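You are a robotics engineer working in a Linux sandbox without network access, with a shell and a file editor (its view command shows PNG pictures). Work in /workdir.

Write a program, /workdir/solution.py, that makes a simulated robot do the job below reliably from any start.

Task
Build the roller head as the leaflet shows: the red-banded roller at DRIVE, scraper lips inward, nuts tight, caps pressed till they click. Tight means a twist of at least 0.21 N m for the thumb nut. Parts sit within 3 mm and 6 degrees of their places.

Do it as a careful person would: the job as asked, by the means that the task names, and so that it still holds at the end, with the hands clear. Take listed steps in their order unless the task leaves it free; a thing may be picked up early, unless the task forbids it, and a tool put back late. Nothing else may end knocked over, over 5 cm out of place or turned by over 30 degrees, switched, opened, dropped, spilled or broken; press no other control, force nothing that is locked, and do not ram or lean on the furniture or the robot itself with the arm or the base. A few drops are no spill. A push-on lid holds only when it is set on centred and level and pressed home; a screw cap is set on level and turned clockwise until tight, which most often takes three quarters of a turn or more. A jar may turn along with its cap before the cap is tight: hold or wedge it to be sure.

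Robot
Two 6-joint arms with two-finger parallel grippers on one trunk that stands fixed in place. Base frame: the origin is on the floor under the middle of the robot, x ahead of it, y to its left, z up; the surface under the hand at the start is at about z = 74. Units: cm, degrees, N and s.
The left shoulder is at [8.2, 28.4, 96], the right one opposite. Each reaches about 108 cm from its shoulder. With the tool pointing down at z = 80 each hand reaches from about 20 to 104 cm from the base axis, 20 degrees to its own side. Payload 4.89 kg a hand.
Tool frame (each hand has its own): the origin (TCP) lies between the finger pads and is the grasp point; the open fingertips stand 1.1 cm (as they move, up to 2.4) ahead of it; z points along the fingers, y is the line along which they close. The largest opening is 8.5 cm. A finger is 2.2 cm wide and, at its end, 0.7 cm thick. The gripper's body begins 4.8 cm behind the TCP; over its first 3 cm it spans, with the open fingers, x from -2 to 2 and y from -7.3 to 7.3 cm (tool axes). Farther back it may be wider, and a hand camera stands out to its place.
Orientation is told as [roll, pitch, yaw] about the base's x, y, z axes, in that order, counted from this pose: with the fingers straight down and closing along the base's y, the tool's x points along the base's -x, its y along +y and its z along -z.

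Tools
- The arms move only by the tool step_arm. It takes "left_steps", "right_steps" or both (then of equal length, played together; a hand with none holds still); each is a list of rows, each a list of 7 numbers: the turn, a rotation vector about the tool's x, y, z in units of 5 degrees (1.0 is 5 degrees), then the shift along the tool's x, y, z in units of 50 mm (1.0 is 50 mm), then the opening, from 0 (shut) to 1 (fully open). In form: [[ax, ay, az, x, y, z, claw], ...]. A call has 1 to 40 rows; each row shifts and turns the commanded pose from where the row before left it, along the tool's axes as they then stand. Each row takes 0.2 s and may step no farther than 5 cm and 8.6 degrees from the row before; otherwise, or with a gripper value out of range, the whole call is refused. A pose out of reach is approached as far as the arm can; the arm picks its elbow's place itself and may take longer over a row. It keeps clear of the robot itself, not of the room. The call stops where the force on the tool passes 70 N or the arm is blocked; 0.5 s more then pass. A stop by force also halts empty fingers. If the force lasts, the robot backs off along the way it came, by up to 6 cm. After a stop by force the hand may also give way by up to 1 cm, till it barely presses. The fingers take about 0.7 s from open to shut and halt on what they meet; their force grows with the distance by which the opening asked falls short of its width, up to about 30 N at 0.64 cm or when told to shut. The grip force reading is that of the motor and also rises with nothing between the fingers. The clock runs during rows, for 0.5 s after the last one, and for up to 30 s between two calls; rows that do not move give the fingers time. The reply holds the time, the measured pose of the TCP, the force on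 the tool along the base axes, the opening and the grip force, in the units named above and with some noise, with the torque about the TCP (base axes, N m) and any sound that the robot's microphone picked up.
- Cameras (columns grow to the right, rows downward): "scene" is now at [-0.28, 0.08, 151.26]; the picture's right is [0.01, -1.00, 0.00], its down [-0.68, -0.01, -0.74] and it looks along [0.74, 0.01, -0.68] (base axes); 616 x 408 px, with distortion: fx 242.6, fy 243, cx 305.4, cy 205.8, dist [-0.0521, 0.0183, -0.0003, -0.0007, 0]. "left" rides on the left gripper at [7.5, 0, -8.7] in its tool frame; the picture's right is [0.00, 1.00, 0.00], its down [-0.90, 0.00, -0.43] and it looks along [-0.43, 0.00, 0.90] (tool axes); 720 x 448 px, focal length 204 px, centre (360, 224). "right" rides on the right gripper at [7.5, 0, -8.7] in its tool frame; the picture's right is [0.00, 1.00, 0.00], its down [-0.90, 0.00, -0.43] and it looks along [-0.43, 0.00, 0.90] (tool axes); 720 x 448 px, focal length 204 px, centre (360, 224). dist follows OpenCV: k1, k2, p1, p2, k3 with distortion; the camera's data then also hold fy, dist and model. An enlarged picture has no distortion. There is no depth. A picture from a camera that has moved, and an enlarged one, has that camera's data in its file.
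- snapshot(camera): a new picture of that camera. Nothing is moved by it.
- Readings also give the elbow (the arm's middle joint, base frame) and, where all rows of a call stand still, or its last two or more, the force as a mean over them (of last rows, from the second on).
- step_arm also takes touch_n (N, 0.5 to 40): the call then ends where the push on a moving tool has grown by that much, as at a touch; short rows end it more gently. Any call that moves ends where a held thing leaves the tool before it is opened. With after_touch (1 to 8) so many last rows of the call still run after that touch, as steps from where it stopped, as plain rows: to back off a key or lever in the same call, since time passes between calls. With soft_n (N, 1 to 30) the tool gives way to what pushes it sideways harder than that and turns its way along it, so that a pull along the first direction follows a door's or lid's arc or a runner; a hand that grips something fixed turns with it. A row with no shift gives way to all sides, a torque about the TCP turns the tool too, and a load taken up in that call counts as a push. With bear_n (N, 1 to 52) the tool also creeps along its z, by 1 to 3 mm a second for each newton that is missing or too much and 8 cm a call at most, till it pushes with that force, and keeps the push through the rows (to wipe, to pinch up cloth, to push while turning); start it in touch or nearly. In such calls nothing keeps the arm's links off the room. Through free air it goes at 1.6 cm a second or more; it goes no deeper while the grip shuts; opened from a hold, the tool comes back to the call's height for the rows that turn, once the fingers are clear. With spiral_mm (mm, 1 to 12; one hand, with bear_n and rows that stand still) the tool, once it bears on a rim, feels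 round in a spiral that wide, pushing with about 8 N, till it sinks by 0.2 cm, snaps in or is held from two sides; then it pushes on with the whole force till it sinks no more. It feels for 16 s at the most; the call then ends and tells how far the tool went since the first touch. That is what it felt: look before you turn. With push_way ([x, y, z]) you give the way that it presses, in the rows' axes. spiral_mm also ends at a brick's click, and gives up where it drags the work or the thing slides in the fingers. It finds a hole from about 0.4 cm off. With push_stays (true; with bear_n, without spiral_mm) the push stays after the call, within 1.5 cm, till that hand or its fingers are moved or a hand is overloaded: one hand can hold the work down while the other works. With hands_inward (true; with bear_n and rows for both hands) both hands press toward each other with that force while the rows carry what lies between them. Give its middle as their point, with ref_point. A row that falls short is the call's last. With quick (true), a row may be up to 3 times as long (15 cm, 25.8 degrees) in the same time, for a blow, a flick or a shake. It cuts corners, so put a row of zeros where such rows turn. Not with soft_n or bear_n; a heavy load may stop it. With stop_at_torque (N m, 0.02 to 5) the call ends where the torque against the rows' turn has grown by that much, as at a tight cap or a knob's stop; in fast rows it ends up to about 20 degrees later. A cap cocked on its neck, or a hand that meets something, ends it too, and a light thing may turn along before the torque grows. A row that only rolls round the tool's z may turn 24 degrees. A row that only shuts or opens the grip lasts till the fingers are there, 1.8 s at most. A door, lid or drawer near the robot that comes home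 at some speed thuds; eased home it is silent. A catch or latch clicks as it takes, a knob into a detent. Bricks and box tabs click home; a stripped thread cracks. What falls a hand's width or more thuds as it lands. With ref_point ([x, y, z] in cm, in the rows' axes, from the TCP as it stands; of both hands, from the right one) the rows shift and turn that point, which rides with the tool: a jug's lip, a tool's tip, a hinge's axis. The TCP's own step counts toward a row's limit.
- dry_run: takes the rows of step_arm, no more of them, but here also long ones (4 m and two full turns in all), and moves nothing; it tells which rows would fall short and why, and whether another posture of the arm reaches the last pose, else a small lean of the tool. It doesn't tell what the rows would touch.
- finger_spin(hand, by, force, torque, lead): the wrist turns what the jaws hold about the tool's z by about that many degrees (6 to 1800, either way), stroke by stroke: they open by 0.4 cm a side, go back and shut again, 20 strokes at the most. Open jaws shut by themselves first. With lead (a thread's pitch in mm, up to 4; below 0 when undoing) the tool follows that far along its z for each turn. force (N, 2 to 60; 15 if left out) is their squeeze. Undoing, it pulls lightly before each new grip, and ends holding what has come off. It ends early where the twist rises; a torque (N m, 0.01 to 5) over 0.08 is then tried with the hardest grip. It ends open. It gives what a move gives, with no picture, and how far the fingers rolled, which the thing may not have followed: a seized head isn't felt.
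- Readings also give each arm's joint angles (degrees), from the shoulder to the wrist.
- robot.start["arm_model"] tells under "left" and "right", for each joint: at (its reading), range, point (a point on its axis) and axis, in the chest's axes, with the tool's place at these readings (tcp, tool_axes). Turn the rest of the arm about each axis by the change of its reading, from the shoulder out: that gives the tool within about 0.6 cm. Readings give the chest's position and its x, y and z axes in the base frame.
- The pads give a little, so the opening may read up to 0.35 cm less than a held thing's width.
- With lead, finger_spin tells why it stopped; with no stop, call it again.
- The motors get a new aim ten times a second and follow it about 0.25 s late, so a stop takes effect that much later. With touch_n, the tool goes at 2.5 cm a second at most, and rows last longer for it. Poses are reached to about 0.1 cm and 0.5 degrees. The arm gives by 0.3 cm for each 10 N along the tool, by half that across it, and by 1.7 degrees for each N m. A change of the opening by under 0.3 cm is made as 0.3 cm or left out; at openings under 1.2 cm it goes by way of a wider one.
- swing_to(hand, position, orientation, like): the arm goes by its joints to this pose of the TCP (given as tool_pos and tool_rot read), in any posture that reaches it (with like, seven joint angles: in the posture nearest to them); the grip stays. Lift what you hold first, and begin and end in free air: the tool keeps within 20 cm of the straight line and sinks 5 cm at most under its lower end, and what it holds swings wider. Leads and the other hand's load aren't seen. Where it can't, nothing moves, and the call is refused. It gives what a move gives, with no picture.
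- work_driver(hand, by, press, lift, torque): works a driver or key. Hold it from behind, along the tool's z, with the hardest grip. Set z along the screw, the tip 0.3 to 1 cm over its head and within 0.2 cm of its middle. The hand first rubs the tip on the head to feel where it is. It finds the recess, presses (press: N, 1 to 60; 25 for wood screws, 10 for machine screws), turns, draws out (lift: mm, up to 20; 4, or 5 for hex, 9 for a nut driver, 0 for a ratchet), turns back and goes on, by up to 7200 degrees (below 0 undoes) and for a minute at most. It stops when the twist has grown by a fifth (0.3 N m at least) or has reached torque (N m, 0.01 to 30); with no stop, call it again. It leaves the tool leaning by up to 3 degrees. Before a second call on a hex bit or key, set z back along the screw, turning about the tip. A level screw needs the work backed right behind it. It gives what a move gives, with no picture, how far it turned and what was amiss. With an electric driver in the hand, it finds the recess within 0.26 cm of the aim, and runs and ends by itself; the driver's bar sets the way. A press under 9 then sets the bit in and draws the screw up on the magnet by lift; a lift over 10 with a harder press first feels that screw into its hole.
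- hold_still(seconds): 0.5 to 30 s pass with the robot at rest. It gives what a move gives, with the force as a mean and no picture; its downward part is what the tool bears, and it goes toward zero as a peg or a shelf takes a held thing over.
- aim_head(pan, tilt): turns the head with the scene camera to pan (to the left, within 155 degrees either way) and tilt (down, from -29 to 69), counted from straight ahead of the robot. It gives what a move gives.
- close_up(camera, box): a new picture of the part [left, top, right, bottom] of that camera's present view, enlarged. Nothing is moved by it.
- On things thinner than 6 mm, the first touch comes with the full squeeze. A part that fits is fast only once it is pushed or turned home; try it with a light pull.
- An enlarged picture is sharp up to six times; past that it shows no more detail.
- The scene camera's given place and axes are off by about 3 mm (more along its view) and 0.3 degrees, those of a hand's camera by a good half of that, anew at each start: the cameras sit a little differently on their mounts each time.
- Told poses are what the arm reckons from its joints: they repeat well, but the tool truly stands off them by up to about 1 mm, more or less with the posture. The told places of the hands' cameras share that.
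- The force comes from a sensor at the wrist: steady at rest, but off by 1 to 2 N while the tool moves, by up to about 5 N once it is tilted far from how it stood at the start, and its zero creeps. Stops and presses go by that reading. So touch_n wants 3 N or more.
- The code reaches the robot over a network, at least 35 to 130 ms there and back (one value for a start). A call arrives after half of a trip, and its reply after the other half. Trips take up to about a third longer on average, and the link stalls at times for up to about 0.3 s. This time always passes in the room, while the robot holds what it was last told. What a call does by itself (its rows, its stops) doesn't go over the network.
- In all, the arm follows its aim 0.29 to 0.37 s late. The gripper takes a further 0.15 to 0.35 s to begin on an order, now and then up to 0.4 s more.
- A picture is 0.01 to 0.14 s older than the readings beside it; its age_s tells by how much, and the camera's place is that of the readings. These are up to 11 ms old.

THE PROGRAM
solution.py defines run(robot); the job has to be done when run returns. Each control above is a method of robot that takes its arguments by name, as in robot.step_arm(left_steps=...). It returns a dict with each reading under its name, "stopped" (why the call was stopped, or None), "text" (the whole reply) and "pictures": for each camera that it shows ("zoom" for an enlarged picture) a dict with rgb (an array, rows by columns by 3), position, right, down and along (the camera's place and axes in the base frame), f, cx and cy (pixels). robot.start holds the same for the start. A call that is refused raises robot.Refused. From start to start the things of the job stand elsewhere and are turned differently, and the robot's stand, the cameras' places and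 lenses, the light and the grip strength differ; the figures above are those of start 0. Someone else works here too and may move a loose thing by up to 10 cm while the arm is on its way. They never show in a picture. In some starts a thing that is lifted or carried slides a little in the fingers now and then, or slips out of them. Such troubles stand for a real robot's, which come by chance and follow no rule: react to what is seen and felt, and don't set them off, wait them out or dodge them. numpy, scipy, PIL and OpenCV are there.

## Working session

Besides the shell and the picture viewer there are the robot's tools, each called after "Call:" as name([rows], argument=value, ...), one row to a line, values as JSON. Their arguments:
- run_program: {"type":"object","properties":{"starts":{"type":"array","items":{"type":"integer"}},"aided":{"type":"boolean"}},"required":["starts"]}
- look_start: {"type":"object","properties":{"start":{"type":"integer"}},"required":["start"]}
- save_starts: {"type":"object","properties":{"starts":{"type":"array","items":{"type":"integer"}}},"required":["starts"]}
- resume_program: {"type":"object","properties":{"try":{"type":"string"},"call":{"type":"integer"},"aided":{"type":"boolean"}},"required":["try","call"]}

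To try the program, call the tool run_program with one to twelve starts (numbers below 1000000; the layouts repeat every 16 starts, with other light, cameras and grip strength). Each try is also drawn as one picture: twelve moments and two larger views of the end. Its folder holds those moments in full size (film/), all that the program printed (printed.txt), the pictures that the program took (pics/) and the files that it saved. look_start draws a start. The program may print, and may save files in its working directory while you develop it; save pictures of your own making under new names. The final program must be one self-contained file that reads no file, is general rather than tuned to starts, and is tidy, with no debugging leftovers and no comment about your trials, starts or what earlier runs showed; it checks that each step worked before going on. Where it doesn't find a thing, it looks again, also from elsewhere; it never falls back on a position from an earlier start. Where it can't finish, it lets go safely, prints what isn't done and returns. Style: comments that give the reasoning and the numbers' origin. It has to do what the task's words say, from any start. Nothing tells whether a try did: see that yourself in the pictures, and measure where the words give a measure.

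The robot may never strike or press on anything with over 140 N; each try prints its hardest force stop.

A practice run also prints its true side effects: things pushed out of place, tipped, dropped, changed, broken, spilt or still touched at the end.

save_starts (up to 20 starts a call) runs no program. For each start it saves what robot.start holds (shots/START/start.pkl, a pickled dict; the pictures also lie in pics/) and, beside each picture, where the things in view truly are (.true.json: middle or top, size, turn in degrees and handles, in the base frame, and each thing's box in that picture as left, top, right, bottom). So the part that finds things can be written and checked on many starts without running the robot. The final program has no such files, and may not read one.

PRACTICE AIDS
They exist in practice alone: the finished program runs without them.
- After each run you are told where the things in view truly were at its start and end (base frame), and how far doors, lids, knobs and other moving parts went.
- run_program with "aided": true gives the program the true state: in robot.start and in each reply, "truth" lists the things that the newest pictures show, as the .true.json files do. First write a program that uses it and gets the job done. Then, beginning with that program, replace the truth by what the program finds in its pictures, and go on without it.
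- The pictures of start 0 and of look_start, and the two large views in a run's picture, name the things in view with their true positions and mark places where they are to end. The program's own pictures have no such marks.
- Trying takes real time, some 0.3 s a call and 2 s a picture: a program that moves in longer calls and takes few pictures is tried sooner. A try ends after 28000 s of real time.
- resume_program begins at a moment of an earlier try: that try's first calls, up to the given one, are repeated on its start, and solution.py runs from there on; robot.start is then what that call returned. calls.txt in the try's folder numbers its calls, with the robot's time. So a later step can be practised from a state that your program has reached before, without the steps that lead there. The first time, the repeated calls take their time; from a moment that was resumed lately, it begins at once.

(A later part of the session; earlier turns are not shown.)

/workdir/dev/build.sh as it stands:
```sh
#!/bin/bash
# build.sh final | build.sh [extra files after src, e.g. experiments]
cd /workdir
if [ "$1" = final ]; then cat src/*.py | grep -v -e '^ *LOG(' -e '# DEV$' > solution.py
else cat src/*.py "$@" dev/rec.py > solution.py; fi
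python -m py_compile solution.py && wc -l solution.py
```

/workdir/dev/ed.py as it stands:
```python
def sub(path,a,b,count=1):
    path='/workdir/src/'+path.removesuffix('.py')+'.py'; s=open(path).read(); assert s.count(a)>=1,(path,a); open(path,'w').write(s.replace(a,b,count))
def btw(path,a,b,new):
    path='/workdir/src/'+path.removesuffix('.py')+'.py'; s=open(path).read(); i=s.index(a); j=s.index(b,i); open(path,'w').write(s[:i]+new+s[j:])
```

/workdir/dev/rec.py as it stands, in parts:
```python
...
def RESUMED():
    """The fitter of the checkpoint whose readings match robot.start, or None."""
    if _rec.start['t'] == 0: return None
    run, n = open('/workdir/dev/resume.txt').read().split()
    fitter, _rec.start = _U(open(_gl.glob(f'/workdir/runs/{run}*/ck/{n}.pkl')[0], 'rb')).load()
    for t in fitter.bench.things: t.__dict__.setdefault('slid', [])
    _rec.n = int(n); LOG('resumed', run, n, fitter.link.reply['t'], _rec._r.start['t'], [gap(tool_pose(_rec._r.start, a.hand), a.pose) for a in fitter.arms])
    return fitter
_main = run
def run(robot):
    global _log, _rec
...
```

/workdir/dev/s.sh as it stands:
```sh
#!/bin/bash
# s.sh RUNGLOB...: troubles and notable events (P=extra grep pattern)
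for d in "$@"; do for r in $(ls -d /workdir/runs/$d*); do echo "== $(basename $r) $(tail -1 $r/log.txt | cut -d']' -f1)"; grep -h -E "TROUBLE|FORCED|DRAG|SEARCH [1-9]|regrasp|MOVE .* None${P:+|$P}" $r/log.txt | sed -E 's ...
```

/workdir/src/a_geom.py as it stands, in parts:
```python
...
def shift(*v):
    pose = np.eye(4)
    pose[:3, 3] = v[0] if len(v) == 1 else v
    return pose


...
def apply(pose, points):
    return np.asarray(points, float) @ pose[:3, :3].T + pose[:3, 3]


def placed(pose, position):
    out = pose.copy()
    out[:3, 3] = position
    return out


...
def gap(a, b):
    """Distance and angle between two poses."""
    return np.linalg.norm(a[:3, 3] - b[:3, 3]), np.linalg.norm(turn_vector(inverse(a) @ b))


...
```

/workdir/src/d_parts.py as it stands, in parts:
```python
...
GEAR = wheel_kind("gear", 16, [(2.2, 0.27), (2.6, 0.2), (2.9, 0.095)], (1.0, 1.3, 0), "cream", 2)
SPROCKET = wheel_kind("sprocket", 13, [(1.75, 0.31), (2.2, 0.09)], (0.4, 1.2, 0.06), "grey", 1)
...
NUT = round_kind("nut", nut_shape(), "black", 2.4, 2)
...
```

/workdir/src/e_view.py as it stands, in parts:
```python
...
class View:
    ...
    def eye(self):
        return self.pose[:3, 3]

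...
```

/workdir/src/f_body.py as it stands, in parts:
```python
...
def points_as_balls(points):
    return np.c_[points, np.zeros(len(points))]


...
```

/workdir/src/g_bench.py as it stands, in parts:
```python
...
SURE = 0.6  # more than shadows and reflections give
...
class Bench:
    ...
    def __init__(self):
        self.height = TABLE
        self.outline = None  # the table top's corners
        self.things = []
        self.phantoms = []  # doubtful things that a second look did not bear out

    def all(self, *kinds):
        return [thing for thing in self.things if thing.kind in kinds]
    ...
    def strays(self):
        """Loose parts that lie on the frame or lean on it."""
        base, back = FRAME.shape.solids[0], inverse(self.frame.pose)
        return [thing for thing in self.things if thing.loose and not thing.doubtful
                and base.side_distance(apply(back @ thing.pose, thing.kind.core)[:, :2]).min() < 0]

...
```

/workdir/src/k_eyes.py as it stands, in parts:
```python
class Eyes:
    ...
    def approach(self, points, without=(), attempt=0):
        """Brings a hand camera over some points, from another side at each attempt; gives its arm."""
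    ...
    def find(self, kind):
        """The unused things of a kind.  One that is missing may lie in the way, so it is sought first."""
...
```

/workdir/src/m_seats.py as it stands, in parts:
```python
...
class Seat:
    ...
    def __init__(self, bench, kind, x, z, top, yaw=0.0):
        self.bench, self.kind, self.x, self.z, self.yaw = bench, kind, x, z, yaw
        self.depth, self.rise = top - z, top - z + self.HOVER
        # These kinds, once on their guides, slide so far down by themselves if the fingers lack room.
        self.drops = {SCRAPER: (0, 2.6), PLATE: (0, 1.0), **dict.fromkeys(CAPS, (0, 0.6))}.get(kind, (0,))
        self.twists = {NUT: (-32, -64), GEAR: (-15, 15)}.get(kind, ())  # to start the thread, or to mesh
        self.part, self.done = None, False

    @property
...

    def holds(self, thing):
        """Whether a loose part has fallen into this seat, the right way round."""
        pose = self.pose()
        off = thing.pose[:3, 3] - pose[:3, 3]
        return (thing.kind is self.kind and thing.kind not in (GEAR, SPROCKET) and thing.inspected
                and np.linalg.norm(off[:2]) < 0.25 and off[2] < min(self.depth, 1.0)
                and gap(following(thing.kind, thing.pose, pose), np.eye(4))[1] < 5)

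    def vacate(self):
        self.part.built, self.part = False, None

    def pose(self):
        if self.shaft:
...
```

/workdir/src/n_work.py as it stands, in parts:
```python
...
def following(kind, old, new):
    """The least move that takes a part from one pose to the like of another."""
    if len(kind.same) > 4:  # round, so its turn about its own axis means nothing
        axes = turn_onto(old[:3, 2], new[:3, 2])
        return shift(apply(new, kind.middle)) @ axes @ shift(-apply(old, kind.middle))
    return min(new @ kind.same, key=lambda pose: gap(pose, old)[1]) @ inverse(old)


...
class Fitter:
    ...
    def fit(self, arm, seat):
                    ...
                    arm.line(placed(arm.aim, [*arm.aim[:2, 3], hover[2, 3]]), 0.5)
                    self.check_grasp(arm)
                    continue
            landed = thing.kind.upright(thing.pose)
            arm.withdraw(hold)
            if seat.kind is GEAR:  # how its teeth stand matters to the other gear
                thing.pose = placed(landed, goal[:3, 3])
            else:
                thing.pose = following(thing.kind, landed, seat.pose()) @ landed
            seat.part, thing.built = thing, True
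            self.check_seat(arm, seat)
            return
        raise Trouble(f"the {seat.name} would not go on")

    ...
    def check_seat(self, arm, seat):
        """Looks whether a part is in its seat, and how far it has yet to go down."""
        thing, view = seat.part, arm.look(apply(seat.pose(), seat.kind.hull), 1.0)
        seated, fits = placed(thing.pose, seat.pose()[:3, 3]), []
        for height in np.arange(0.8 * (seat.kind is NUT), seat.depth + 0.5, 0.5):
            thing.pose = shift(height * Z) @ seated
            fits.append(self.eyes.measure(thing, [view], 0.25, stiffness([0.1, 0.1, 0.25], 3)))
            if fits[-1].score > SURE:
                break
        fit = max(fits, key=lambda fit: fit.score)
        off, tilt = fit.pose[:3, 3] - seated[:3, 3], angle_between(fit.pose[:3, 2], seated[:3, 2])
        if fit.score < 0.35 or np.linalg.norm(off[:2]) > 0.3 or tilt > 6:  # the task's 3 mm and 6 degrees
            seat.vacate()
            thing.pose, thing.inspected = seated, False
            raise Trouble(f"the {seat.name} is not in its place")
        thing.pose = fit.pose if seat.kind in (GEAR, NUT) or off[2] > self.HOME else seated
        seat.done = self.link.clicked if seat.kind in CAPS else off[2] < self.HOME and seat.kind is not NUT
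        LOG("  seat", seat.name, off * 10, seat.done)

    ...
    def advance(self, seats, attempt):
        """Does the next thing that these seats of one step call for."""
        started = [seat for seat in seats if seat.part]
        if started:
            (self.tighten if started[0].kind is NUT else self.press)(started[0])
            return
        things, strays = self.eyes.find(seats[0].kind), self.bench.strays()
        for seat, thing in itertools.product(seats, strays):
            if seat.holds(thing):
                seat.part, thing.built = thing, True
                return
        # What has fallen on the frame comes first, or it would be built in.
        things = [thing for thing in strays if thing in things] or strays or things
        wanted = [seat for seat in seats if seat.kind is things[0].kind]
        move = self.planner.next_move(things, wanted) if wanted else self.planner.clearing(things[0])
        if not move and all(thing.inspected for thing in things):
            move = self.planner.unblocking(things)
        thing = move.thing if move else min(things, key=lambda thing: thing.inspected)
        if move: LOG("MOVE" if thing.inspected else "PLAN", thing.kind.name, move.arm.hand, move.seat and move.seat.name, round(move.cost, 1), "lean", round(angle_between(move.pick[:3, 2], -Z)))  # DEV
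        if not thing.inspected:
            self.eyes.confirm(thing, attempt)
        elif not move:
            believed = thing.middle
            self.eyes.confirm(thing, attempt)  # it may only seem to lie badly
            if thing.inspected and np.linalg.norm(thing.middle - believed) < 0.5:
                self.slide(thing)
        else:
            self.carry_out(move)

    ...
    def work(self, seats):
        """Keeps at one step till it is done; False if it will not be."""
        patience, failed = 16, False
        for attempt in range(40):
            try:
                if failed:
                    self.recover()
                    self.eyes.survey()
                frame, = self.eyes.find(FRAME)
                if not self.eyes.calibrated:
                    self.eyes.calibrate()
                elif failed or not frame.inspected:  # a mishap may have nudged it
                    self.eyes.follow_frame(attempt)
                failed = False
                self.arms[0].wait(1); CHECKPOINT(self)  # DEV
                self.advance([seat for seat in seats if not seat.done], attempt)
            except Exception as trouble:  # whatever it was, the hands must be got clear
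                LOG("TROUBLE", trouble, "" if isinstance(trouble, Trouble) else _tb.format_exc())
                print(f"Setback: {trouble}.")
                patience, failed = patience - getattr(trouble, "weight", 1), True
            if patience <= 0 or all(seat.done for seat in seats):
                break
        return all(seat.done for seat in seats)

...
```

```bash
cd /workdir && sed -n 240,265p src/j_find.py; sed -n 1,213p src/d_parts.py
```

```text
        LOG("   ", *[seen for row in table for seen in row])
        pairs = [[row[column] for row, column in zip(table, order)] for order in ((0, 1), (1, 0))]
        pairs = [[seen for seen in pair if seen and seen.colour > 0.3] for pair in pairs]
        for seen in max(pairs, key=lambda pair: (len(pair), sum(seen.worth for seen in pair))):
            self.bench.things.append(Thing(seen.kind, seen.pose))

    def credible(self, seen, without=()):
        """Whether a sighting is good enough, and possible beside all that is known."""
        core = points_as_balls(apply(seen.pose, seen.kind.core))
        others = [thing for thing in self.bench.things if thing not in without and thing.kind not in FIXTURES]
        taken = [thing.gaps(core[:, None]) < 0.3 * (thing not in self.bench.ledges()) for thing in others]
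        clash = np.any(taken, 0).mean() > 0.35
        # The leaflet shows pictures of the parts, and nothing of the kit lies behind it.
        printed = any(leaflet.kind.shape.hides(apply(inverse(leaflet.pose), seen.middle[None]),
                                               apply(inverse(leaflet.pose), self.view.eye))[0]
                      for leaflet in self.bench.all(LEAFLET))
        disproved = seen.doubtful and sum(
            phantom.kind is seen.kind and np.linalg.norm(phantom.middle - seen.middle) < 3
            for phantom in self.bench.phantoms) > 1
        # Gloss can bleach a part; with all its edges showing, a trace of its colour will do.
        coloured = seen.colour > (0.05 if seen.score > 0.68 else 0.3)
        in_reach = seen.kind in FIXTURES or np.hypot(*seen.middle[:2]) < 125
        return (seen.score > FOUND and seen.share > 0.3 and coloured and in_reach
                and self.bench.inside(seen.middle) > -1 and not (clash or printed or disproved))

    def sees(self, thing):
# ---------------------------------------------------------------------------
# The kit.  Sizes were measured by fitting these models to close-up pictures.
# Every part's z points up as built, from its underside.  The frame's x points toward DRIVE.
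# ---------------------------------------------------------------------------

AXLE, POST = 2.6, 8.0  # distance of the roller axes and of the posts from the frame's middle
BASE_TOP, SHOULDER, STUD_TOP = 2.2, 12.1, 14.6
PLATE_TOP = SHOULDER + 1.0
ROLLER_FOOT = BASE_TOP + 0.8 - 1.6  # the barrel rests on the bush's flange
BARREL_TOP, SQUARE_FOOT = 10.6, 12.6  # on a roller; the square is for the gears
TOOTH = 360 / 16
PITCH = 0.125  # of the M8 studs
MAT_TOP = 0.8


def toothed(count, flank):
    """The outline of a wheel whose tooth has these (radius, half width) pairs."""
    half = [(np.sqrt(radius ** 2 - width ** 2), width, 0) for radius, width in flank]
    tooth = [(x, -y, 0) for x, y, _ in half] + half[::-1]
    return np.concatenate([apply(turn(Z, 360 * i / count), tooth)[:, :2] for i in range(count)])


def frame_shape():
    shape = Shape(0.15)
    shape.prism(rectangle(20, 9), 1.0, BASE_TOP)
    shape.solids.append(Prism(rectangle(19, 8), 0, 1.0))
    for end in (1, -1):
        shape.ring(0.97, BASE_TOP, 1, end * AXLE)
        shape.prism(rectangle(1.2, 1.2, end * POST), BASE_TOP, SHOULDER)
        shape.drum(0.38, SHOULDER, STUD_TOP, end * POST, bevel=(None, 0.1))
    return shape


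def bush_shape():
    shape = Shape(0.07)
    shape.drum(0.9, 0, 1.0, bevel=(0.1, None))
    shape.drum(1.3, 1.0, 1.8, bevel=(0, 0.04))
    shape.ring(0.75, 1.8, 1)
    shape.bore(0.62, 1.67, 1, 1.8)
    shape.bore(0.62, 0.12, -1, 0)
    return shape


def roller_shape(square_top, banded):
    shape = Shape(0.1)
    shape.drum(0.6, 0, 1.6, bevel=(0.1, None))
    shape.drum(2.5, 1.6, BARREL_TOP, bevel=(0.1, 0.1))
    shape.drum(0.6, BARREL_TOP, SQUARE_FOOT, bevel=(None, 0.09))
    shape.prism(rectangle(0.83, 0.83), SQUARE_FOOT, square_top)
    shape.drum(0.3, square_top, square_top + 1, bevel=(None, 0.07))
    for z in (2.1, 2.5, 9.7, 10.1) if banded else ():
        shape.ring(2.5, z, 0)
    return shape


def scraper_shape():
    """The lip points along x; the two ends are alike."""
    shape = Shape(0.12)
    body, lip = rectangle(2, 2), np.array([[1, -0.5], [2.76, -0.09], [2.76, 0.09], [1, 0.5]])
    shape.prism(np.concatenate([body[:4], lip]), 0, 9.6, solid=False)
    shape.solids += [Prism(body, 0, 9.6), Prism(lip, 0, 9.6)]
    shape.loop(rectangle(1.25, 1.25), 0, -1)
    shape.loop(rectangle(1.25, 1.25), 9.6, 1)
    return shape


def plate_shape():
    shape = Shape(0.12)
    shape.prism(rectangle(19.4, 5.4), 0, 1.0)
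    for end, (z, facing) in itertools.product((1, -1), ((0, -1), (1.0, 1))):
        shape.ring(0.99, z, facing, end * AXLE)
        shape.ring(0.52, z, facing, end * POST)
    return shape


def nut_shape():
    shape = Shape(0.07)
    shape.drum(0.85, 0, 0.4, bevel=(0, None))
    shape.drum(1.4, 0.4, 1.6, bevel=(0.1, 0.1))
    shape.ring(0.46, 1.6, 1)
    shape.ring(0.46, 0, -1)
    return shape


def wheel_shape(outline, thickness, hub, bevel):
    """A gear or the sprocket: a toothed disc, a hub on top and a square bore."""
    shape = Shape(0.08)
    shape.loop(outline, thickness, 1)
    shape.loop(outline, 0, -1)
    radii = np.linalg.norm(outline, axis=1)
    shape.solids.append(Drum(radii.min(), 0, thickness))
    shape.bulk.append(Drum(radii.max(), 0, thickness))
    shape.drum(hub, thickness, 1.4, bevel=(None, bevel))
    shape.loop(rectangle(0.86, 0.86), 1.4, 1)
    shape.loop(rectangle(0.86, 0.86), 0, -1)
    return shape


def cap_shape():
    shape = Shape(0.06)
    shape.drum(0.9, 0, 1.4, bevel=(0, 0.2))
    shape.ring(0.44, 0, -1)
    shape.bore(0.32, 0.12, -1, 0)
    return shape


def mat_shape(for_rollers):
    """Either mat, x pointing away from the robot, with the holders that stand up from it."""
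    shape = Shape(0.3)
    shape.loop(rectangle(26.1, 25.2), MAT_TOP - 0.1, 1)  # its edges are rounded
    shape.solids.append(Prism(rectangle(26.1, 25.2), 0, MAT_TOP))
    for end in (1, -1):
        if for_rollers:
            shape.drum(1.64, MAT_TOP, 2.6, 8.35, 5.2 * end, bevel=(None, 0))
            shape.prism(rectangle(1.07, 1.07, -1.55, 1.3 + 5.4 * end), MAT_TOP, 2.8)
        else:
            shape.prism(rectangle(7.4, 0.7, 8.1, 5.2 * end), MAT_TOP, MAT_TOP + 1.0)
    return shape


def leaflet_shape():
    """An A3 sheet.  x runs up it, from the middle of the part that shows against the table."""
    shape = Shape(0.4)
    shape.loop(rectangle(29.7, 42, 7), 0, 1)
    shape.solids.append(Prism(rectangle(29.7, 42, 7), -0.4, 0))
    return shape


def spins(span, step):
    return [turn(Z, angle) for angle in np.arange(np.ceil(span / step - 1e-6)) * step]


def lying(*rolls, tilt=90):
    """On its side, pointing any way, after each of these turns about its own axis."""
    return [spin @ turn(Y, tilt) @ turn(Z, roll) for spin in spins(360, 12) for roll in rolls]


def over(height):
    """The turn that stands a thing of this height on its head, in the same place."""
    return turn_about(Z * height / 2, X, 180)


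class Kind:
    """A sort of thing.

    colour, blob   its tint, and the width (cm) of the patch that it makes in a picture
    count          how many there are
    rests          the orientations in which it can lie on a level top
    twins          moves after which it looks nearly the same, to be told apart by small edges
    same           moves after which it is the same
    """

    def __init__(self, name, shape, colour, blob, count, rests, twins=(), same=(np.eye(4),)):
        self.name, self.shape, self.colour, self.blob, self.count = name, shape, colour, blob, count
        self.rests, self.twins, self.same = rests, list(twins), np.array(same)
        self.hull, self.skin = shape.corners(), shape.skin()
        low, high = self.hull.min(0), self.hull.max(0)
        grid = np.stack(np.meshgrid(*np.linspace(low, high, 23)[1::2].T), -1).reshape(-1, 3)
        inside = grid[shape.distance(grid) < 0]
        self.height, self.middle = high[2], Z * inside[:, 2].mean()
        self.core = inside[np.linspace(0, len(inside) - 1, 37).astype(int)]
        self.radius = np.linalg.norm(self.hull - self.middle, axis=1).max()

    def upright(self, pose):
        """The same pose, told with z pointing up if the two ends are alike."""
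        return max(pose @ self.same, key=lambda like: like[2, 2] > 0)


def either_way(rests):
    return rests + [rest @ turn(X, 180) for rest in rests]


def round_kind(name, shape, colour, blob, count, tilts=(90,)):
    rests = either_way([np.eye(4)]) + [rest for tilt in tilts for rest in lying(0, tilt=tilt)[::2]]
    return Kind(name, shape, colour, blob, count, rests, [over(shape.corners()[:, 2].max())], spins(360, 15))


def roller_kind(name, square_top, banded):
    return Kind(name, roller_shape(square_top, banded), "white", 5, 1, [np.eye(4)] + lying(0),
                spins(90, 10)[1:] + [over(12.2)], spins(360, 15))


def wheel_kind(name, teeth, flank, sizes, colour, count):
    pitch = 360 / teeth
    return Kind(name, wheel_shape(toothed(teeth, flank), *sizes), colour, 4, count,
                either_way(spins(pitch, pitch / 4)), spins(90 if teeth == 16 else 360, pitch)[1:],
                spins(360, 90))


ASKEW = [turn(Z, angle) for angle in range(-30, 31, 6)]  # mats and leaflet face the robot
ROLLER_MAT = Kind("roller mat", mat_shape(True), "purple", 20, 1, ASKEW)
PLATE_MAT = Kind("plate mat", mat_shape(False), "purple", 20, 1, ASKEW)
LEAFLET = Kind("leaflet", leaflet_shape(), "white", 25, 1, [spin @ turn(Y, -60) for spin in ASKEW])
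FRAME = Kind("frame", frame_shape(), "white", 9, 1, spins(180, 10))
PLATE = Kind("plate", plate_shape(), "white", 5, 1, spins(180, 8),
             same=[spin @ flip for spin in spins(360, 180) for flip in (np.eye(4), over(1.0))])
DRIVE = roller_kind("drive roller", 15.4, True)
IDLE = roller_kind("idle roller", 14.0, False)
SCRAPER = Kind("scraper", scraper_shape(), "blue", 3, 2, spins(360, 20) + lying(90, 180),
               spins(360, 90)[1:], [np.eye(4), over(9.6)])
GEAR = wheel_kind("gear", 16, [(2.2, 0.27), (2.6, 0.2), (2.9, 0.095)], (1.0, 1.3, 0), "cream", 2)
SPROCKET = wheel_kind("sprocket", 13, [(1.75, 0.31), (2.2, 0.09)], (0.4, 1.2, 0.06), "grey", 1)
BUSH = round_kind("bush", bush_shape(), "bronze", 2.2, 4, (90, 66))  # on its flange, or on both rims
NUT = round_kind("nut", nut_shape(), "black", 2.4, 2)
RED_CAP = round_kind("red cap", cap_shape(), "red", 1.6, 1)
GREEN_CAP = round_kind("green cap", cap_shape(), "green", 1.6, 1)
ROLLERS = (DRIVE, IDLE)
CAPS = (RED_CAP, GREEN_CAP)
MATS = (ROLLER_MAT, PLATE_MAT)
FIXTURES = (*MATS, LEAFLET)
PARTS = (PLATE, DRIVE, IDLE, SCRAPER, GEAR, SPROCKET, BUSH, NUT, RED_CAP, GREEN_CAP)  # large first
```

```bash
cd /workdir && cp -r src dev/src_c9 && cat > /tmp/e.py <<'EOF'
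exec(open('/workdir/dev/ed.py').read())
sub('n_work','''        seated, fits = placed(thing.pose, seat.pose()[:3, 3]), []
        for height''','''        seated, fits = placed(thing.pose, seat.pose()[:3, 3]), []

        def merit(fit):  # a few edges may match by chance, so a fit that is mostly hidden counts less
            return fit.score * min(fit.share / max(0.6 * fits[0].share, 0.01), 1)

        for height''')
sub('n_work','''            if fits[-1].score > SURE:
                break
        fit = max(fits, key=lambda fit: fit.score)
''','''            if merit(fits[-1]) > SURE:
                break
        fit = max(fits, key=merit)
''')
sub('n_work','''        things, strays = self.eyes.find(seats[0].kind), self.bench.strays()
        for seat, thing in itertools.product(seats, strays):
            if seat.holds(thing):
                seat.part, thing.built = thing, True
                return
''','''        things, strays = self.eyes.find(seats[0].kind), self.bench.strays()
        for seat, thing in itertools.product(seats, things):
            if thing.inspected and seat.holds(thing):
                arm = self.eyes.approach(apply(thing.pose, thing.kind.core), [thing], attempt)
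                seat.part, thing.built = thing, True
                self.check_seat(arm, seat)
                return
''')
sub('n_work','''        patience, failed = 16, False
''','''        patience, failed, self.bench.seats = 16, False, seats
''')
btw('m_seats','    def holds(self, thing):','    def vacate','''    def holds(self, thing):
        """Whether a part that counts as loose is in fact in this seat, the right way round."""
        if self.part or thing.kind is not self.kind:
            return False
        pose = self.pose()
        off = thing.pose[:3, 3] - pose[:3, 3]
        # A wheel that is caught on its square cannot be pressed home, as the other parts can.
        high = 0.3 if self.kind in (GEAR, SPROCKET) else min(self.depth, 1.0)
        return (np.linalg.norm(off[:2]) < 0.25 and -0.5 < off[2] < high
                and gap(following(thing.kind, thing.pose, pose), np.eye(4))[1] < 5)

''')
sub('g_bench','''        self.phantoms = []  # doubtful things that a second look did not bear out
''','''        self.phantoms = []  # doubtful things that a second look did not bear out
        self.seats = []  # those of the step in hand
''')
sub('j_find','''        core = points_as_balls(apply(seen.pose, seen.kind.core))
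        others''','''        core = points_as_balls(apply(seen.pose, seen.kind.core))
        if any(seat.holds(seen) for seat in self.bench.seats):  # the models have no holes to take it
            without = [*without, *self.bench.standing]
        others''')
EOF
python /tmp/e.py && grep -n "def following" src/*.py && cat src/a_geom.py | sed -n 1,123p
```

```text
src/n_work.py:8:def following(kind, old, new):
"""Builds the roller head of the leaflet from its loose parts.

Every thing is a small model of edges and solids.  The head camera finds the things by their
colour, and the hand cameras measure them from near by fitting the edges to close-ups.  A grasp
is chosen so that it suits both the place where a part lies and its seat; if none does, the
part is set down on the way.  Seat and grasp are measured again just before a part goes on, and
it goes on by touch.  Each part is then looked at, each nut's twist is read, and each cap must
be heard to click.  After any setback the hands are freed and the table is looked over anew.

Lengths are in cm, angles in degrees, forces in N.
"""

import contextlib
import copy
import functools
import itertools

import cv2
import numpy as np
from scipy.spatial.transform import Rotation


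# ---------------------------------------------------------------------------
# Poses, as 4 x 4 matrices
# ---------------------------------------------------------------------------

X, Y, Z = np.eye(3)
HANDS = ("left", "right")
DOWN = np.diag([-1.0, 1.0, -1.0, 1.0])  # the tool's axes at roll, pitch, yaw 0


def unit(v):
    v = np.asarray(v, float)
    return v / np.maximum(np.linalg.norm(v, axis=-1, keepdims=True), 1e-12)


def shift(*v):
    pose = np.eye(4)
    pose[:3, 3] = v[0] if len(v) == 1 else v
    return pose


def turn(axis, degrees=None):
    """A turn about the origin: axis and angle, or one rotation vector in degrees."""
    vector = np.asarray(axis, float) if degrees is None else unit(axis) * degrees
    pose = np.eye(4)
    pose[:3, :3] = cv2.Rodrigues(np.radians(vector))[0]
    return pose


def turn_about(point, axis, degrees=None):
    return shift(point) @ turn(axis, degrees) @ shift(-np.asarray(point))


def turn_onto(a, b):
    """The shortest turn that takes direction a to direction b."""
    a, b = unit(a), unit(b)
    axis = np.cross(a, b)
    if np.linalg.norm(axis) < 1e-9:
        axis = np.cross(a, X if abs(a[0]) < 0.9 else Y)
    return turn(axis, angle_between(a, b))


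def inverse(pose):
    """A true inverse: with a transpose, rounding errors would grow at each correction of a pose."""
    return np.linalg.inv(pose)


def apply(pose, points):
    return np.asarray(points, float) @ pose[:3, :3].T + pose[:3, 3]


def placed(pose, position):
    out = pose.copy()
    out[:3, 3] = position
    return out


def turn_vector(pose):
    return np.degrees(Rotation.from_matrix(pose[:3, :3]).as_rotvec())


def angle_between(a, b):
    return np.degrees(np.arccos(np.clip(unit(a) @ unit(b), -1, 1)))


def bearing(v):
    return np.degrees(np.arctan2(v[1], v[0]))


def wrap(angle, period=360.0):
    return (angle + period / 2) % period - period / 2


def ramp(value, none, full):
    """0 at none, rising evenly to 1 at full."""
    return np.clip((value - none) / (full - none), 0, 1)


def gap(a, b):
    """Distance and angle between two poses."""
    return np.linalg.norm(a[:3, 3] - b[:3, 3]), np.linalg.norm(turn_vector(inverse(a) @ b))


def between(a, b, step=4.5, swing=8.0):
    """Evenly spaced poses after a, up to and with b."""
    distance, angle = gap(a, b)
    count = int(max(1, np.ceil(distance / step - 1e-6), np.ceil(angle / swing - 1e-6)))
    vector = turn_vector(inverse(a) @ b)
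    return [placed(a @ turn(vector * k), a[:3, 3] + k * (b[:3, 3] - a[:3, 3]))
            for k in np.arange(1, count + 1) / count]


def filled(way):
    """The poses of a way, with more between them, at most 1.5 cm apart."""
    return np.array([way[0]] + [pose for pair in zip(way, way[1:]) for pose in between(*pair, 1.5)])


def circle(count):
    angles = 2 * np.pi * np.arange(count) / count
    return np.stack([np.cos(angles), np.sin(angles), 0 * angles], 1)
```

```bash
cd /workdir && cat > /tmp/e.py <<'EOF'
exec(open('/workdir/dev/ed.py').read())
sub('m_seats','''        self.part, self.done = None, False
''','''        self.short = 0.8 if kind is NUT else 0.0  # how far from home it is when first put on
        self.part, self.done = None, False
''')
sub('n_work','''                thing.pose = following(thing.kind, landed, seat.pose()) @ landed
''','''                thing.pose = shift(seat.short * Z) @ following(thing.kind, landed, seat.pose()) @ landed
''')
sub('n_work','''        for height in np.arange(0.8 * (seat.kind is NUT), seat.depth + 0.5, 0.5):
''','''        lowest = np.clip(thing.pose[2, 3] - seated[2, 3], 0, seat.short)
        for height in np.arange(lowest, seat.depth + 0.5, 0.5):
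''')
sub('../dev/rec','''    for t in fitter.bench.things: t.__dict__.setdefault('slid', [])
''','''    for t in fitter.bench.things: t.__dict__.setdefault('slid', [])
    fitter.bench.__dict__.setdefault('seats', [])
    for st in fitter.steps:
        for se in st: se.__dict__.setdefault('short', 0.8 if se.kind is NUT else 0.0)
''')
EOF
python /tmp/e.py && dev/build.sh && ls runs/030_start238/ck && echo "030_start238 326" > dev/resume.txt; grep -n "CHECKPOINT" runs/030_start238/log.txt | tail -5
```

```text
2957 solution.py
115.pkl
119.pkl
146.pkl
172.pkl
176.pkl
202.pkl
206.pkl
229.pkl
235.pkl
261.pkl
283.pkl
287.pkl
30.pkl
326.pkl
33.pkl
414.pkl
501.pkl
57.pkl
61.pkl
85.pkl
89.pkl
279:[283 t502 c42] CHECKPOINT
282:[287 t512 c46] CHECKPOINT
319:[326 t577 c49] CHECKPOINT
391:[414 t747 c68] CHECKPOINT
464:[501 t911 c83] CHECKPOINT
```

Call:
resume_program(try="runs/030_start238", call=326, aided=true)

```text
start 238: the program ran to its end; ended at 1568 s after 558 calls; force stops 0; side effects: none; picture: runs/031_start238/film.png
truly, at the start (base frame, cm): roller head frame middle [81.6, -0.6, 81.3], turned -178.0 degrees; bronze bush middle [90.7, 37.3, 74.9], turned -160.0 degrees; bronze bush middle [81.6, 37.8, 74.9], turned -76.0 degrees; bronze bush middle [77.2, -13.5, 74.9], turned -155.0 degrees; bronze bush middle [96.2, -9.6, 74.9], turned 62.0 degrees; idle roller middle [102.6, 28.3, 81.5], turned -75.0 degrees; roller scraper middle [81.1, 30.3, 79.6], turned -103.0 degrees; nylon gear middle [79.0, -55.0, 74.7], turned -127.0 degrees; drive roller middle [89.3, 11.7, 83.0], turned 109.0 degrees; roller scraper middle [85.4, 18.9, 79.6], turned -81.0 degrees; nylon gear middle [83.7, -35.0, 75.5], turned -90.0 degrees; bearing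 plate middle [93.7, -34.5, 76.3], turned -90.0 degrees; chain sprocket middle [91.5, -17.2, 74.7], turned 159.0 degrees; thumb nut middle [68.7, -9.1, 74.8], turned -118.0 degrees; green shaft cap middle [70.9, -38.0, 74.9], turned 55.0 degrees; thumb nut middle [68.0, -33.8, 74.8], turned 66.0 degrees
truly, at the end (base frame, cm): roller head frame middle [81.6, -0.6, 81.3], turned -178.0 degrees; bronze bush middle [84.2, -0.5, 87.1], turned -164.0 degrees; bronze bush middle [79.0, -0.7, 87.1], turned -113.0 degrees; bronze bush middle [79.0, -0.7, 76.1], turned -137.0 degrees; idle roller middle [84.2, -0.5, 82.9], turned -86.0 degrees; roller scraper middle [88.7, -0.4, 81.0], turned -178.0 degrees; nylon gear middle [79.1, -0.7, 88.7], turned -79.0 degrees; drive roller middle [79.0, -0.7, 83.6], turned 99.0 degrees; roller scraper middle [74.5, -0.8, 81.0], turned 2.0 degrees; nylon gear middle [84.3, -0.5, 88.7], turned -87.0 degrees; bearing plate middle [81.6, -0.6, 86.7], turned -178.0 degrees; chain sprocket middle [79.1, -0.6, 90.1], turned -171.0 degrees; thumb nut middle [73.7, -0.8, 88.0], turned -128.0 degrees; green shaft cap middle [84.2, -0.5, 90.2], turned 92.0 degrees; thumb nut middle [89.6, -0.3, 88.0], turned 85.0 degrees; red shaft cap middle [79.0, -0.7, 91.6], turned -51.0 degrees
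The roller head is built.
```

```bash
cd /workdir && dev/s.sh 031 && dev/build.sh final && awk 'length>110' solution.py | wc -l && grep -n -i -E "LOG|DEV\b|truth|start [0-9]|trial|open\(" solution.py | head; python -m pyflakes solution.py 2>&1 | head; cat src/h_arm.py | grep -v -e '^ *LOG(' -e '# DEV$'
```

```text
== 031_start238 [884 t1568 c27

2872 solution.py
0
775:                level = int(np.clip(np.log2(spread / 1.5), 0, 3))
1368:    red, green, blue = cv2.split(np.log(cv2.GaussianBlur(rgb.astype(np.float32), (0, 0), 1) + 6))
1421:        self.relief = cv2.morphologyEx(green, cv2.MORPH_GRADIENT, np.ones((5, 5))) / (green + 20)
1436:            cv2.morphologyEx(smooth, cv2.MORPH_OPEN, np.ones((9, 9), np.uint8)))
1551:        tones = np.log(sample(view.rgb, pixels) + 6.0) @ [1, -1, 0]
1758:            tones = [np.log(sample(view.rgb, view.project(points)) + 6.0) @ [1, -1, 0]
python3.13: No module named pyflakes
# ---------------------------------------------------------------------------
# Moving an arm
# ---------------------------------------------------------------------------

def tool_pose(reply, hand):
    pose = shift(reply[f"{hand}_tool_pos"])
    pose[:3, :3] = Rotation.from_euler("xyz", reply[f"{hand}_tool_rot"], degrees=True).as_matrix()
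    return pose @ DOWN


class Link:
    """The robot, the newest readings that it gave, and whether a cap has been heard to click."""

    def __init__(self, robot):
        self.robot, self.reply, self.clicked = robot, dict(robot.start), False

    def call(self, control, **arguments):
        try:
            reply = getattr(self.robot, control)(**arguments)
        except self.robot.Refused as refusal:
            raise Trouble(f"the robot refused a call ({refusal})") from refusal
        self.clicked |= "snap" in str(reply.get("heard", ""))
        if "t" in reply:  # pictures come without readings
            self.reply = reply
        return reply


class Arm:
    """One arm with its gripper and camera.

    Rows count from the commanded pose, so that is kept in aim.  load is the thing in the
    fingers, grasp its pose in the tool's axes, and origin where it was taken from.
    """

    GRAIN = np.repeat([0.1, 0.5], 3)  # the motors take their aim in such steps (cm, degrees)

    def __init__(self, link, hand, bench):
        self.link, self.hand, self.bench = link, hand, bench
        self.linkage = Linkage(hand, link.robot.start)
        self.aim, self.claw = self.pose, FULL_OPENING
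        self.load = self.grasp = self.origin = None
        self.lens = LENS
        # Beside the robot and short of the table, where the head camera sees past the arm.
        self.rest = placed(DOWN, [42, 56 * self.linkage.side, bench.height + 30])

    @property
    def pose(self):
        return tool_pose(self.link.reply, self.hand)

    @property
    def opening(self):
        return self.link.reply[f"{self.hand}_opening"]

    @property
    def force(self):
        """In the base's axes; the mean, if the last call ended on still rows."""
        reply = self.link.reply
        return np.array(reply.get(f"{self.hand}_mean force") or reply[f"{self.hand}_contact_force"])

    @property
    def torque(self):
        return np.array(self.link.reply[f"{self.hand}_ft_torque"])

    def rows(self, poses):
        """Rows that lead through some poses, and the aim before and after each.

        The robot takes shifts to 0.1 mm, so each row starts where the rounded ones truly lead.
        """
        rows, way = [], [self.aim]
        for goal in poses:
            for pose in between(way[-1], goal, 4.9, 8.4):
                step = inverse(way[-1]) @ pose
                vector, offset = turn_vector(step).round(1), step[:3, 3].round(2)
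                rows.append(np.r_[vector / 5, offset / 5, self.claw / FULL_OPENING].tolist())
                way.append(way[-1] @ placed(turn(vector), offset))
        return rows, way

    def follow(self, poses, **options):
        """Goes through these poses, one a row; False if the robot stopped short."""
        rows, aims = self.rows(poses)
        for first in range(0, len(rows), 40):
            way = aims[first:first + 41]
            reply = self.link.call("step_arm", **{f"{self.hand}_steps": rows[first:first + 40]}, **options)
            self.aim = way[-1]
            if reply["stopped"] and "the row's line" in reply["stopped"]:  # a touch: the aim stays on the way
                self.aim = min((pose for pair in zip(way, way[1:]) for pose in between(*pair, 0.03, 0.15)),
                               key=lambda pose: np.linalg.norm(difference(pose, self.pose) / self.GRAIN))
            elif reply["stopped"] or "bear_n" in options or "soft_n" in options:
                self.aim = self.pose
            elif np.greater(gap(self.aim, self.pose), (4, 12)).any():  # far more than it lags
                self.aim = self.pose
                raise Trouble("the arm did not follow its aim")
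            if self.load:
                self.load.pose = self.pose @ self.grasp
                self.check_load(reply["stopped"] or "")
            if reply["stopped"]:
                return False
        return True

    def check_load(self, stop):
        if "left the tool" in stop:
            self.wait(4)  # the fingers close if it is really gone
        elif self.opening < 0.25:
            thing, self.load = self.load, None
            thing.held = thing.inspected = False
            fall = thing.hull()[:, 2].min() - self.bench.floor(thing.kind, thing.middle)
            thing.pose = shift(-fall * Z) @ thing.pose
            raise Dropped(f"the {thing.kind.name} slipped out of the fingers")

    def line(self, goal, step=4.5, swing=8.0, **options):
        return self.follow(between(self.aim, goal, step, swing), **options)

    def settle(self, goal):
        """Goes to a nearby pose in free air, as closely as the motors' steps allow."""
        for _ in range(3):
            self.follow(between(self.aim, goal) + [goal] * 3)
            error = difference(self.pose, goal)
            error[abs(error) < 0.62 * self.GRAIN] = 0
            if not error.any():
                return
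            self.aim = nudged(self.aim, error)
        self.follow([goal] * 3)

    def wait(self, rows=2):
        self.follow([self.aim] * rows)

    def open_to(self, opening):
        self.claw = float(np.clip(opening, 0, FULL_OPENING))
        self.wait(1)

    def spread(self, opening):
        """Sets the empty fingers for the next task, higher up if they lack the room here."""
        opening = round(min(opening, FULL_OPENING), 1)
        if abs(opening - self.claw) < 0.1:
            return
        for rise in (0, 4, 8, 14):
            pose = self.raised(self.aim, rise)
            if pose is not None and self.gaps([pose], opening).min() > 0.8:
                if rise:
                    self.travel(pose)
                break
        self.open_to(opening)

    def take(self, thing):
        self.load, self.grasp, self.origin = thing, inverse(self.pose) @ thing.pose, thing.pose
        thing.held, thing.score = True, 1.0

    @property
    def hold(self):
        return Hold(self.load.kind, inverse(self.grasp), self.opening)

    def withdraw(self, hold):
        """Lets go, and draws the fingers back the way they point."""
        if self.load:
            self.load.held, self.load = False, None
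        self.open_to(hold.opening)
        back = self.aim @ shift(0, 0, -hold.standoff)
        self.follow(between(self.aim, back, 1.0) + [back] * 3)

    def escape(self):
        """Goes gently upward, away from whatever went wrong below."""
        if not self.load and self.claw < self.opening - 0.3:  # shut on something that is not to come along
            self.open_to(self.opening + 2 * SPARE)
        higher = self.raised(self.aim, 8)
        if higher is not None and self.room([self.aim])[0] < 2.5:
            self.line(higher, 0.5, touch_n=20)

    def reaches(self, poses):
        return self.linkage.usable(self.linkage.joints(poses))

    def gaps(self, poses, openings=None, without=()):
        """The bench's gaps to this arm and its load at each pose, with an opening for each."""
        poses = np.asarray(poses)
        openings = np.broadcast_to(round(self.opening, 1) if openings is None else openings, len(poses))
        balls = [carried(poses, np.array([hand_balls(opening) for opening in openings])),
                 arm_balls(self.linkage, np.nan_to_num(self.linkage.joints(poses)))]
        if self.load and self.load not in without:
            balls.append(carried(poses @ self.grasp, points_as_balls(self.load.kind.skin)))
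        return self.bench.gaps(np.concatenate(balls, 1), [*without, self.load])

    def room(self, poses):
        """The least gap at each pose, with the fingers and the load as they are."""
        return self.gaps(poses).min(0)

    def raised(self, pose, rise):
        """That pose higher up, drawn toward the shoulder as far as the reach demands."""
        inward = unit((self.linkage.base - pose[:3, 3]) * [1, 1, 0])
        poses = np.array([shift(rise * Z + draw * inward) @ pose for draw in np.arange(0, 16, 0.5)])
        usable = self.reaches(poses)
        return poses[usable.argmax()] if usable.any() else None

    def sweep(self, a, b):
        """Poses from a to b as the joints turn evenly, which never leaves their range."""
        ends = self.linkage.joints([a, b])
        count = 1
        while True:
            poses = list(self.linkage.frames(np.linspace(*ends, count + 1))[0][1:-1]) + [b]
            worst = max(max(distance / 4.5, angle / 8) for distance, angle in map(gap, [a] + poses, poses))
            if worst <= 1:
                return poses
            count = max(count + 1, int(count * worst))

    def route(self, goal):
        """The lowest way up, across and down that keeps 3 cm off everything between its ends."""
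        if not self.reaches(goal):
            raise Trouble("a pose is out of reach")
        ends, rises = np.array([self.aim, goal]), (0, 3, 6, 10, 15, 21)
        rooms = self.room(ends) - 0.3

        def spare(way):
            """The room beyond what is wanted, which is less near a tight end."""
            poses = filled(way)
            away = np.linalg.norm(poses[:, None, :3, 3] - ends[:, :3, 3], axis=-1)
            return min(0, (self.room(poses) - np.minimum((rooms + 0.2 * away).min(1), 3.0)).min())

        @functools.lru_cache(maxsize=None)
        def climb(end, rise):
            """The roomiest way up from an end: straight, or after a step aside."""
            best = (-np.inf, None)
            for far, way in [(0, Z), *itertools.product((1.5, 6), circle(8))]:
                foot = shift(far * way) @ ends[end]
                # The arm lags behind its aim; a still row at each corner keeps it from cutting it.
                poses = [foot, foot] if far else []
                poses += [self.raised(foot, height) for height in rises if 0 < height <= rise]
                if all(pose is not None and self.reaches(pose) for pose in poses):
                    poses = [ends[end], *poses, *poses[-1:]]
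                    best = max(best, (spare(poses), poses), key=lambda pair: pair[0])
                if best[0] == 0:
                    break
            return best

        best = (-np.inf, None)
        for heights in sorted(itertools.product(rises, rises), key=sum):
            (first, up), (last, down) = map(climb, (0, 1), heights)
            if min(first, last) > best[0] + 0.05 and np.isfinite(self.linkage.joints(up[-1])).all():
                across = self.sweep(up[-1], down[-1])
                way = up[1:] + across + down[-2::-1]
                best = max(best, (min(first, spare(up[-1:] + across), last), way), key=lambda pair: pair[0])
            if best[0] == 0:
                break
        if best[1] is None or self.room(filled(best[1])).min() < min(0.4, *rooms):
            raise Trouble("no free way for the arm")
        return best[1]

    def travel(self, goal):
        """Goes to a pose round everything known, feeling its way where it is tight."""
        poses = self.route(goal) + [goal] * 2
        tight = [self.room(filled(pair)).min() < 0.8 for pair in zip([self.aim] + poses, poses)]
        for careful, stretch in itertools.groupby(zip(tight, poses), key=lambda pair: pair[0]):
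            if not self.follow([pose for _, pose in stretch], **{"touch_n": 12} if careful else {}):
                raise Trouble("the arm was stopped on its way")

    @property
    def parked(self):
        return gap(self.aim, self.rest)[0] < 1

    def park(self):
        if not self.parked:
            self.travel(self.rest)

    def view(self, pose):
        """The whole field of the hand camera with the tool at a pose."""
        base = self.link.robot.start["pictures"][self.hand]
        return View(base["rgb"], pose @ self.lens, base["f"], (base["cx"], base["cy"]),
                    [(finger_shape(round(self.opening, 1)), pose @ SIDEWAYS)])

    def look(self, points, margin=1.0):
        """A close-up from the hand camera of these points and margin cm round them."""
        whole = self.view(self.pose)
        pixels = np.clip(whole.project(points), 0, whole.size)
        span = np.ptp(pixels, axis=0) + 2 * margin * whole.scale(np.mean(points, 0))
        half = whole.size / 2 * np.clip((span / whole.size).max(), 1 / 6, 1)
        middle = np.clip((pixels.min(0) + pixels.max(0)) / 2, half, whole.size - half)
        box = np.r_[middle - half, middle + half].tolist()
        picture = self.link.call("close_up", camera=self.hand, box=box)["pictures"]["zoom"]
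        return View(picture["rgb"], whole.pose, picture["f"],
                    (picture["cx"] - 0.5, picture["cy"] - 0.5), whole.blockers)
```

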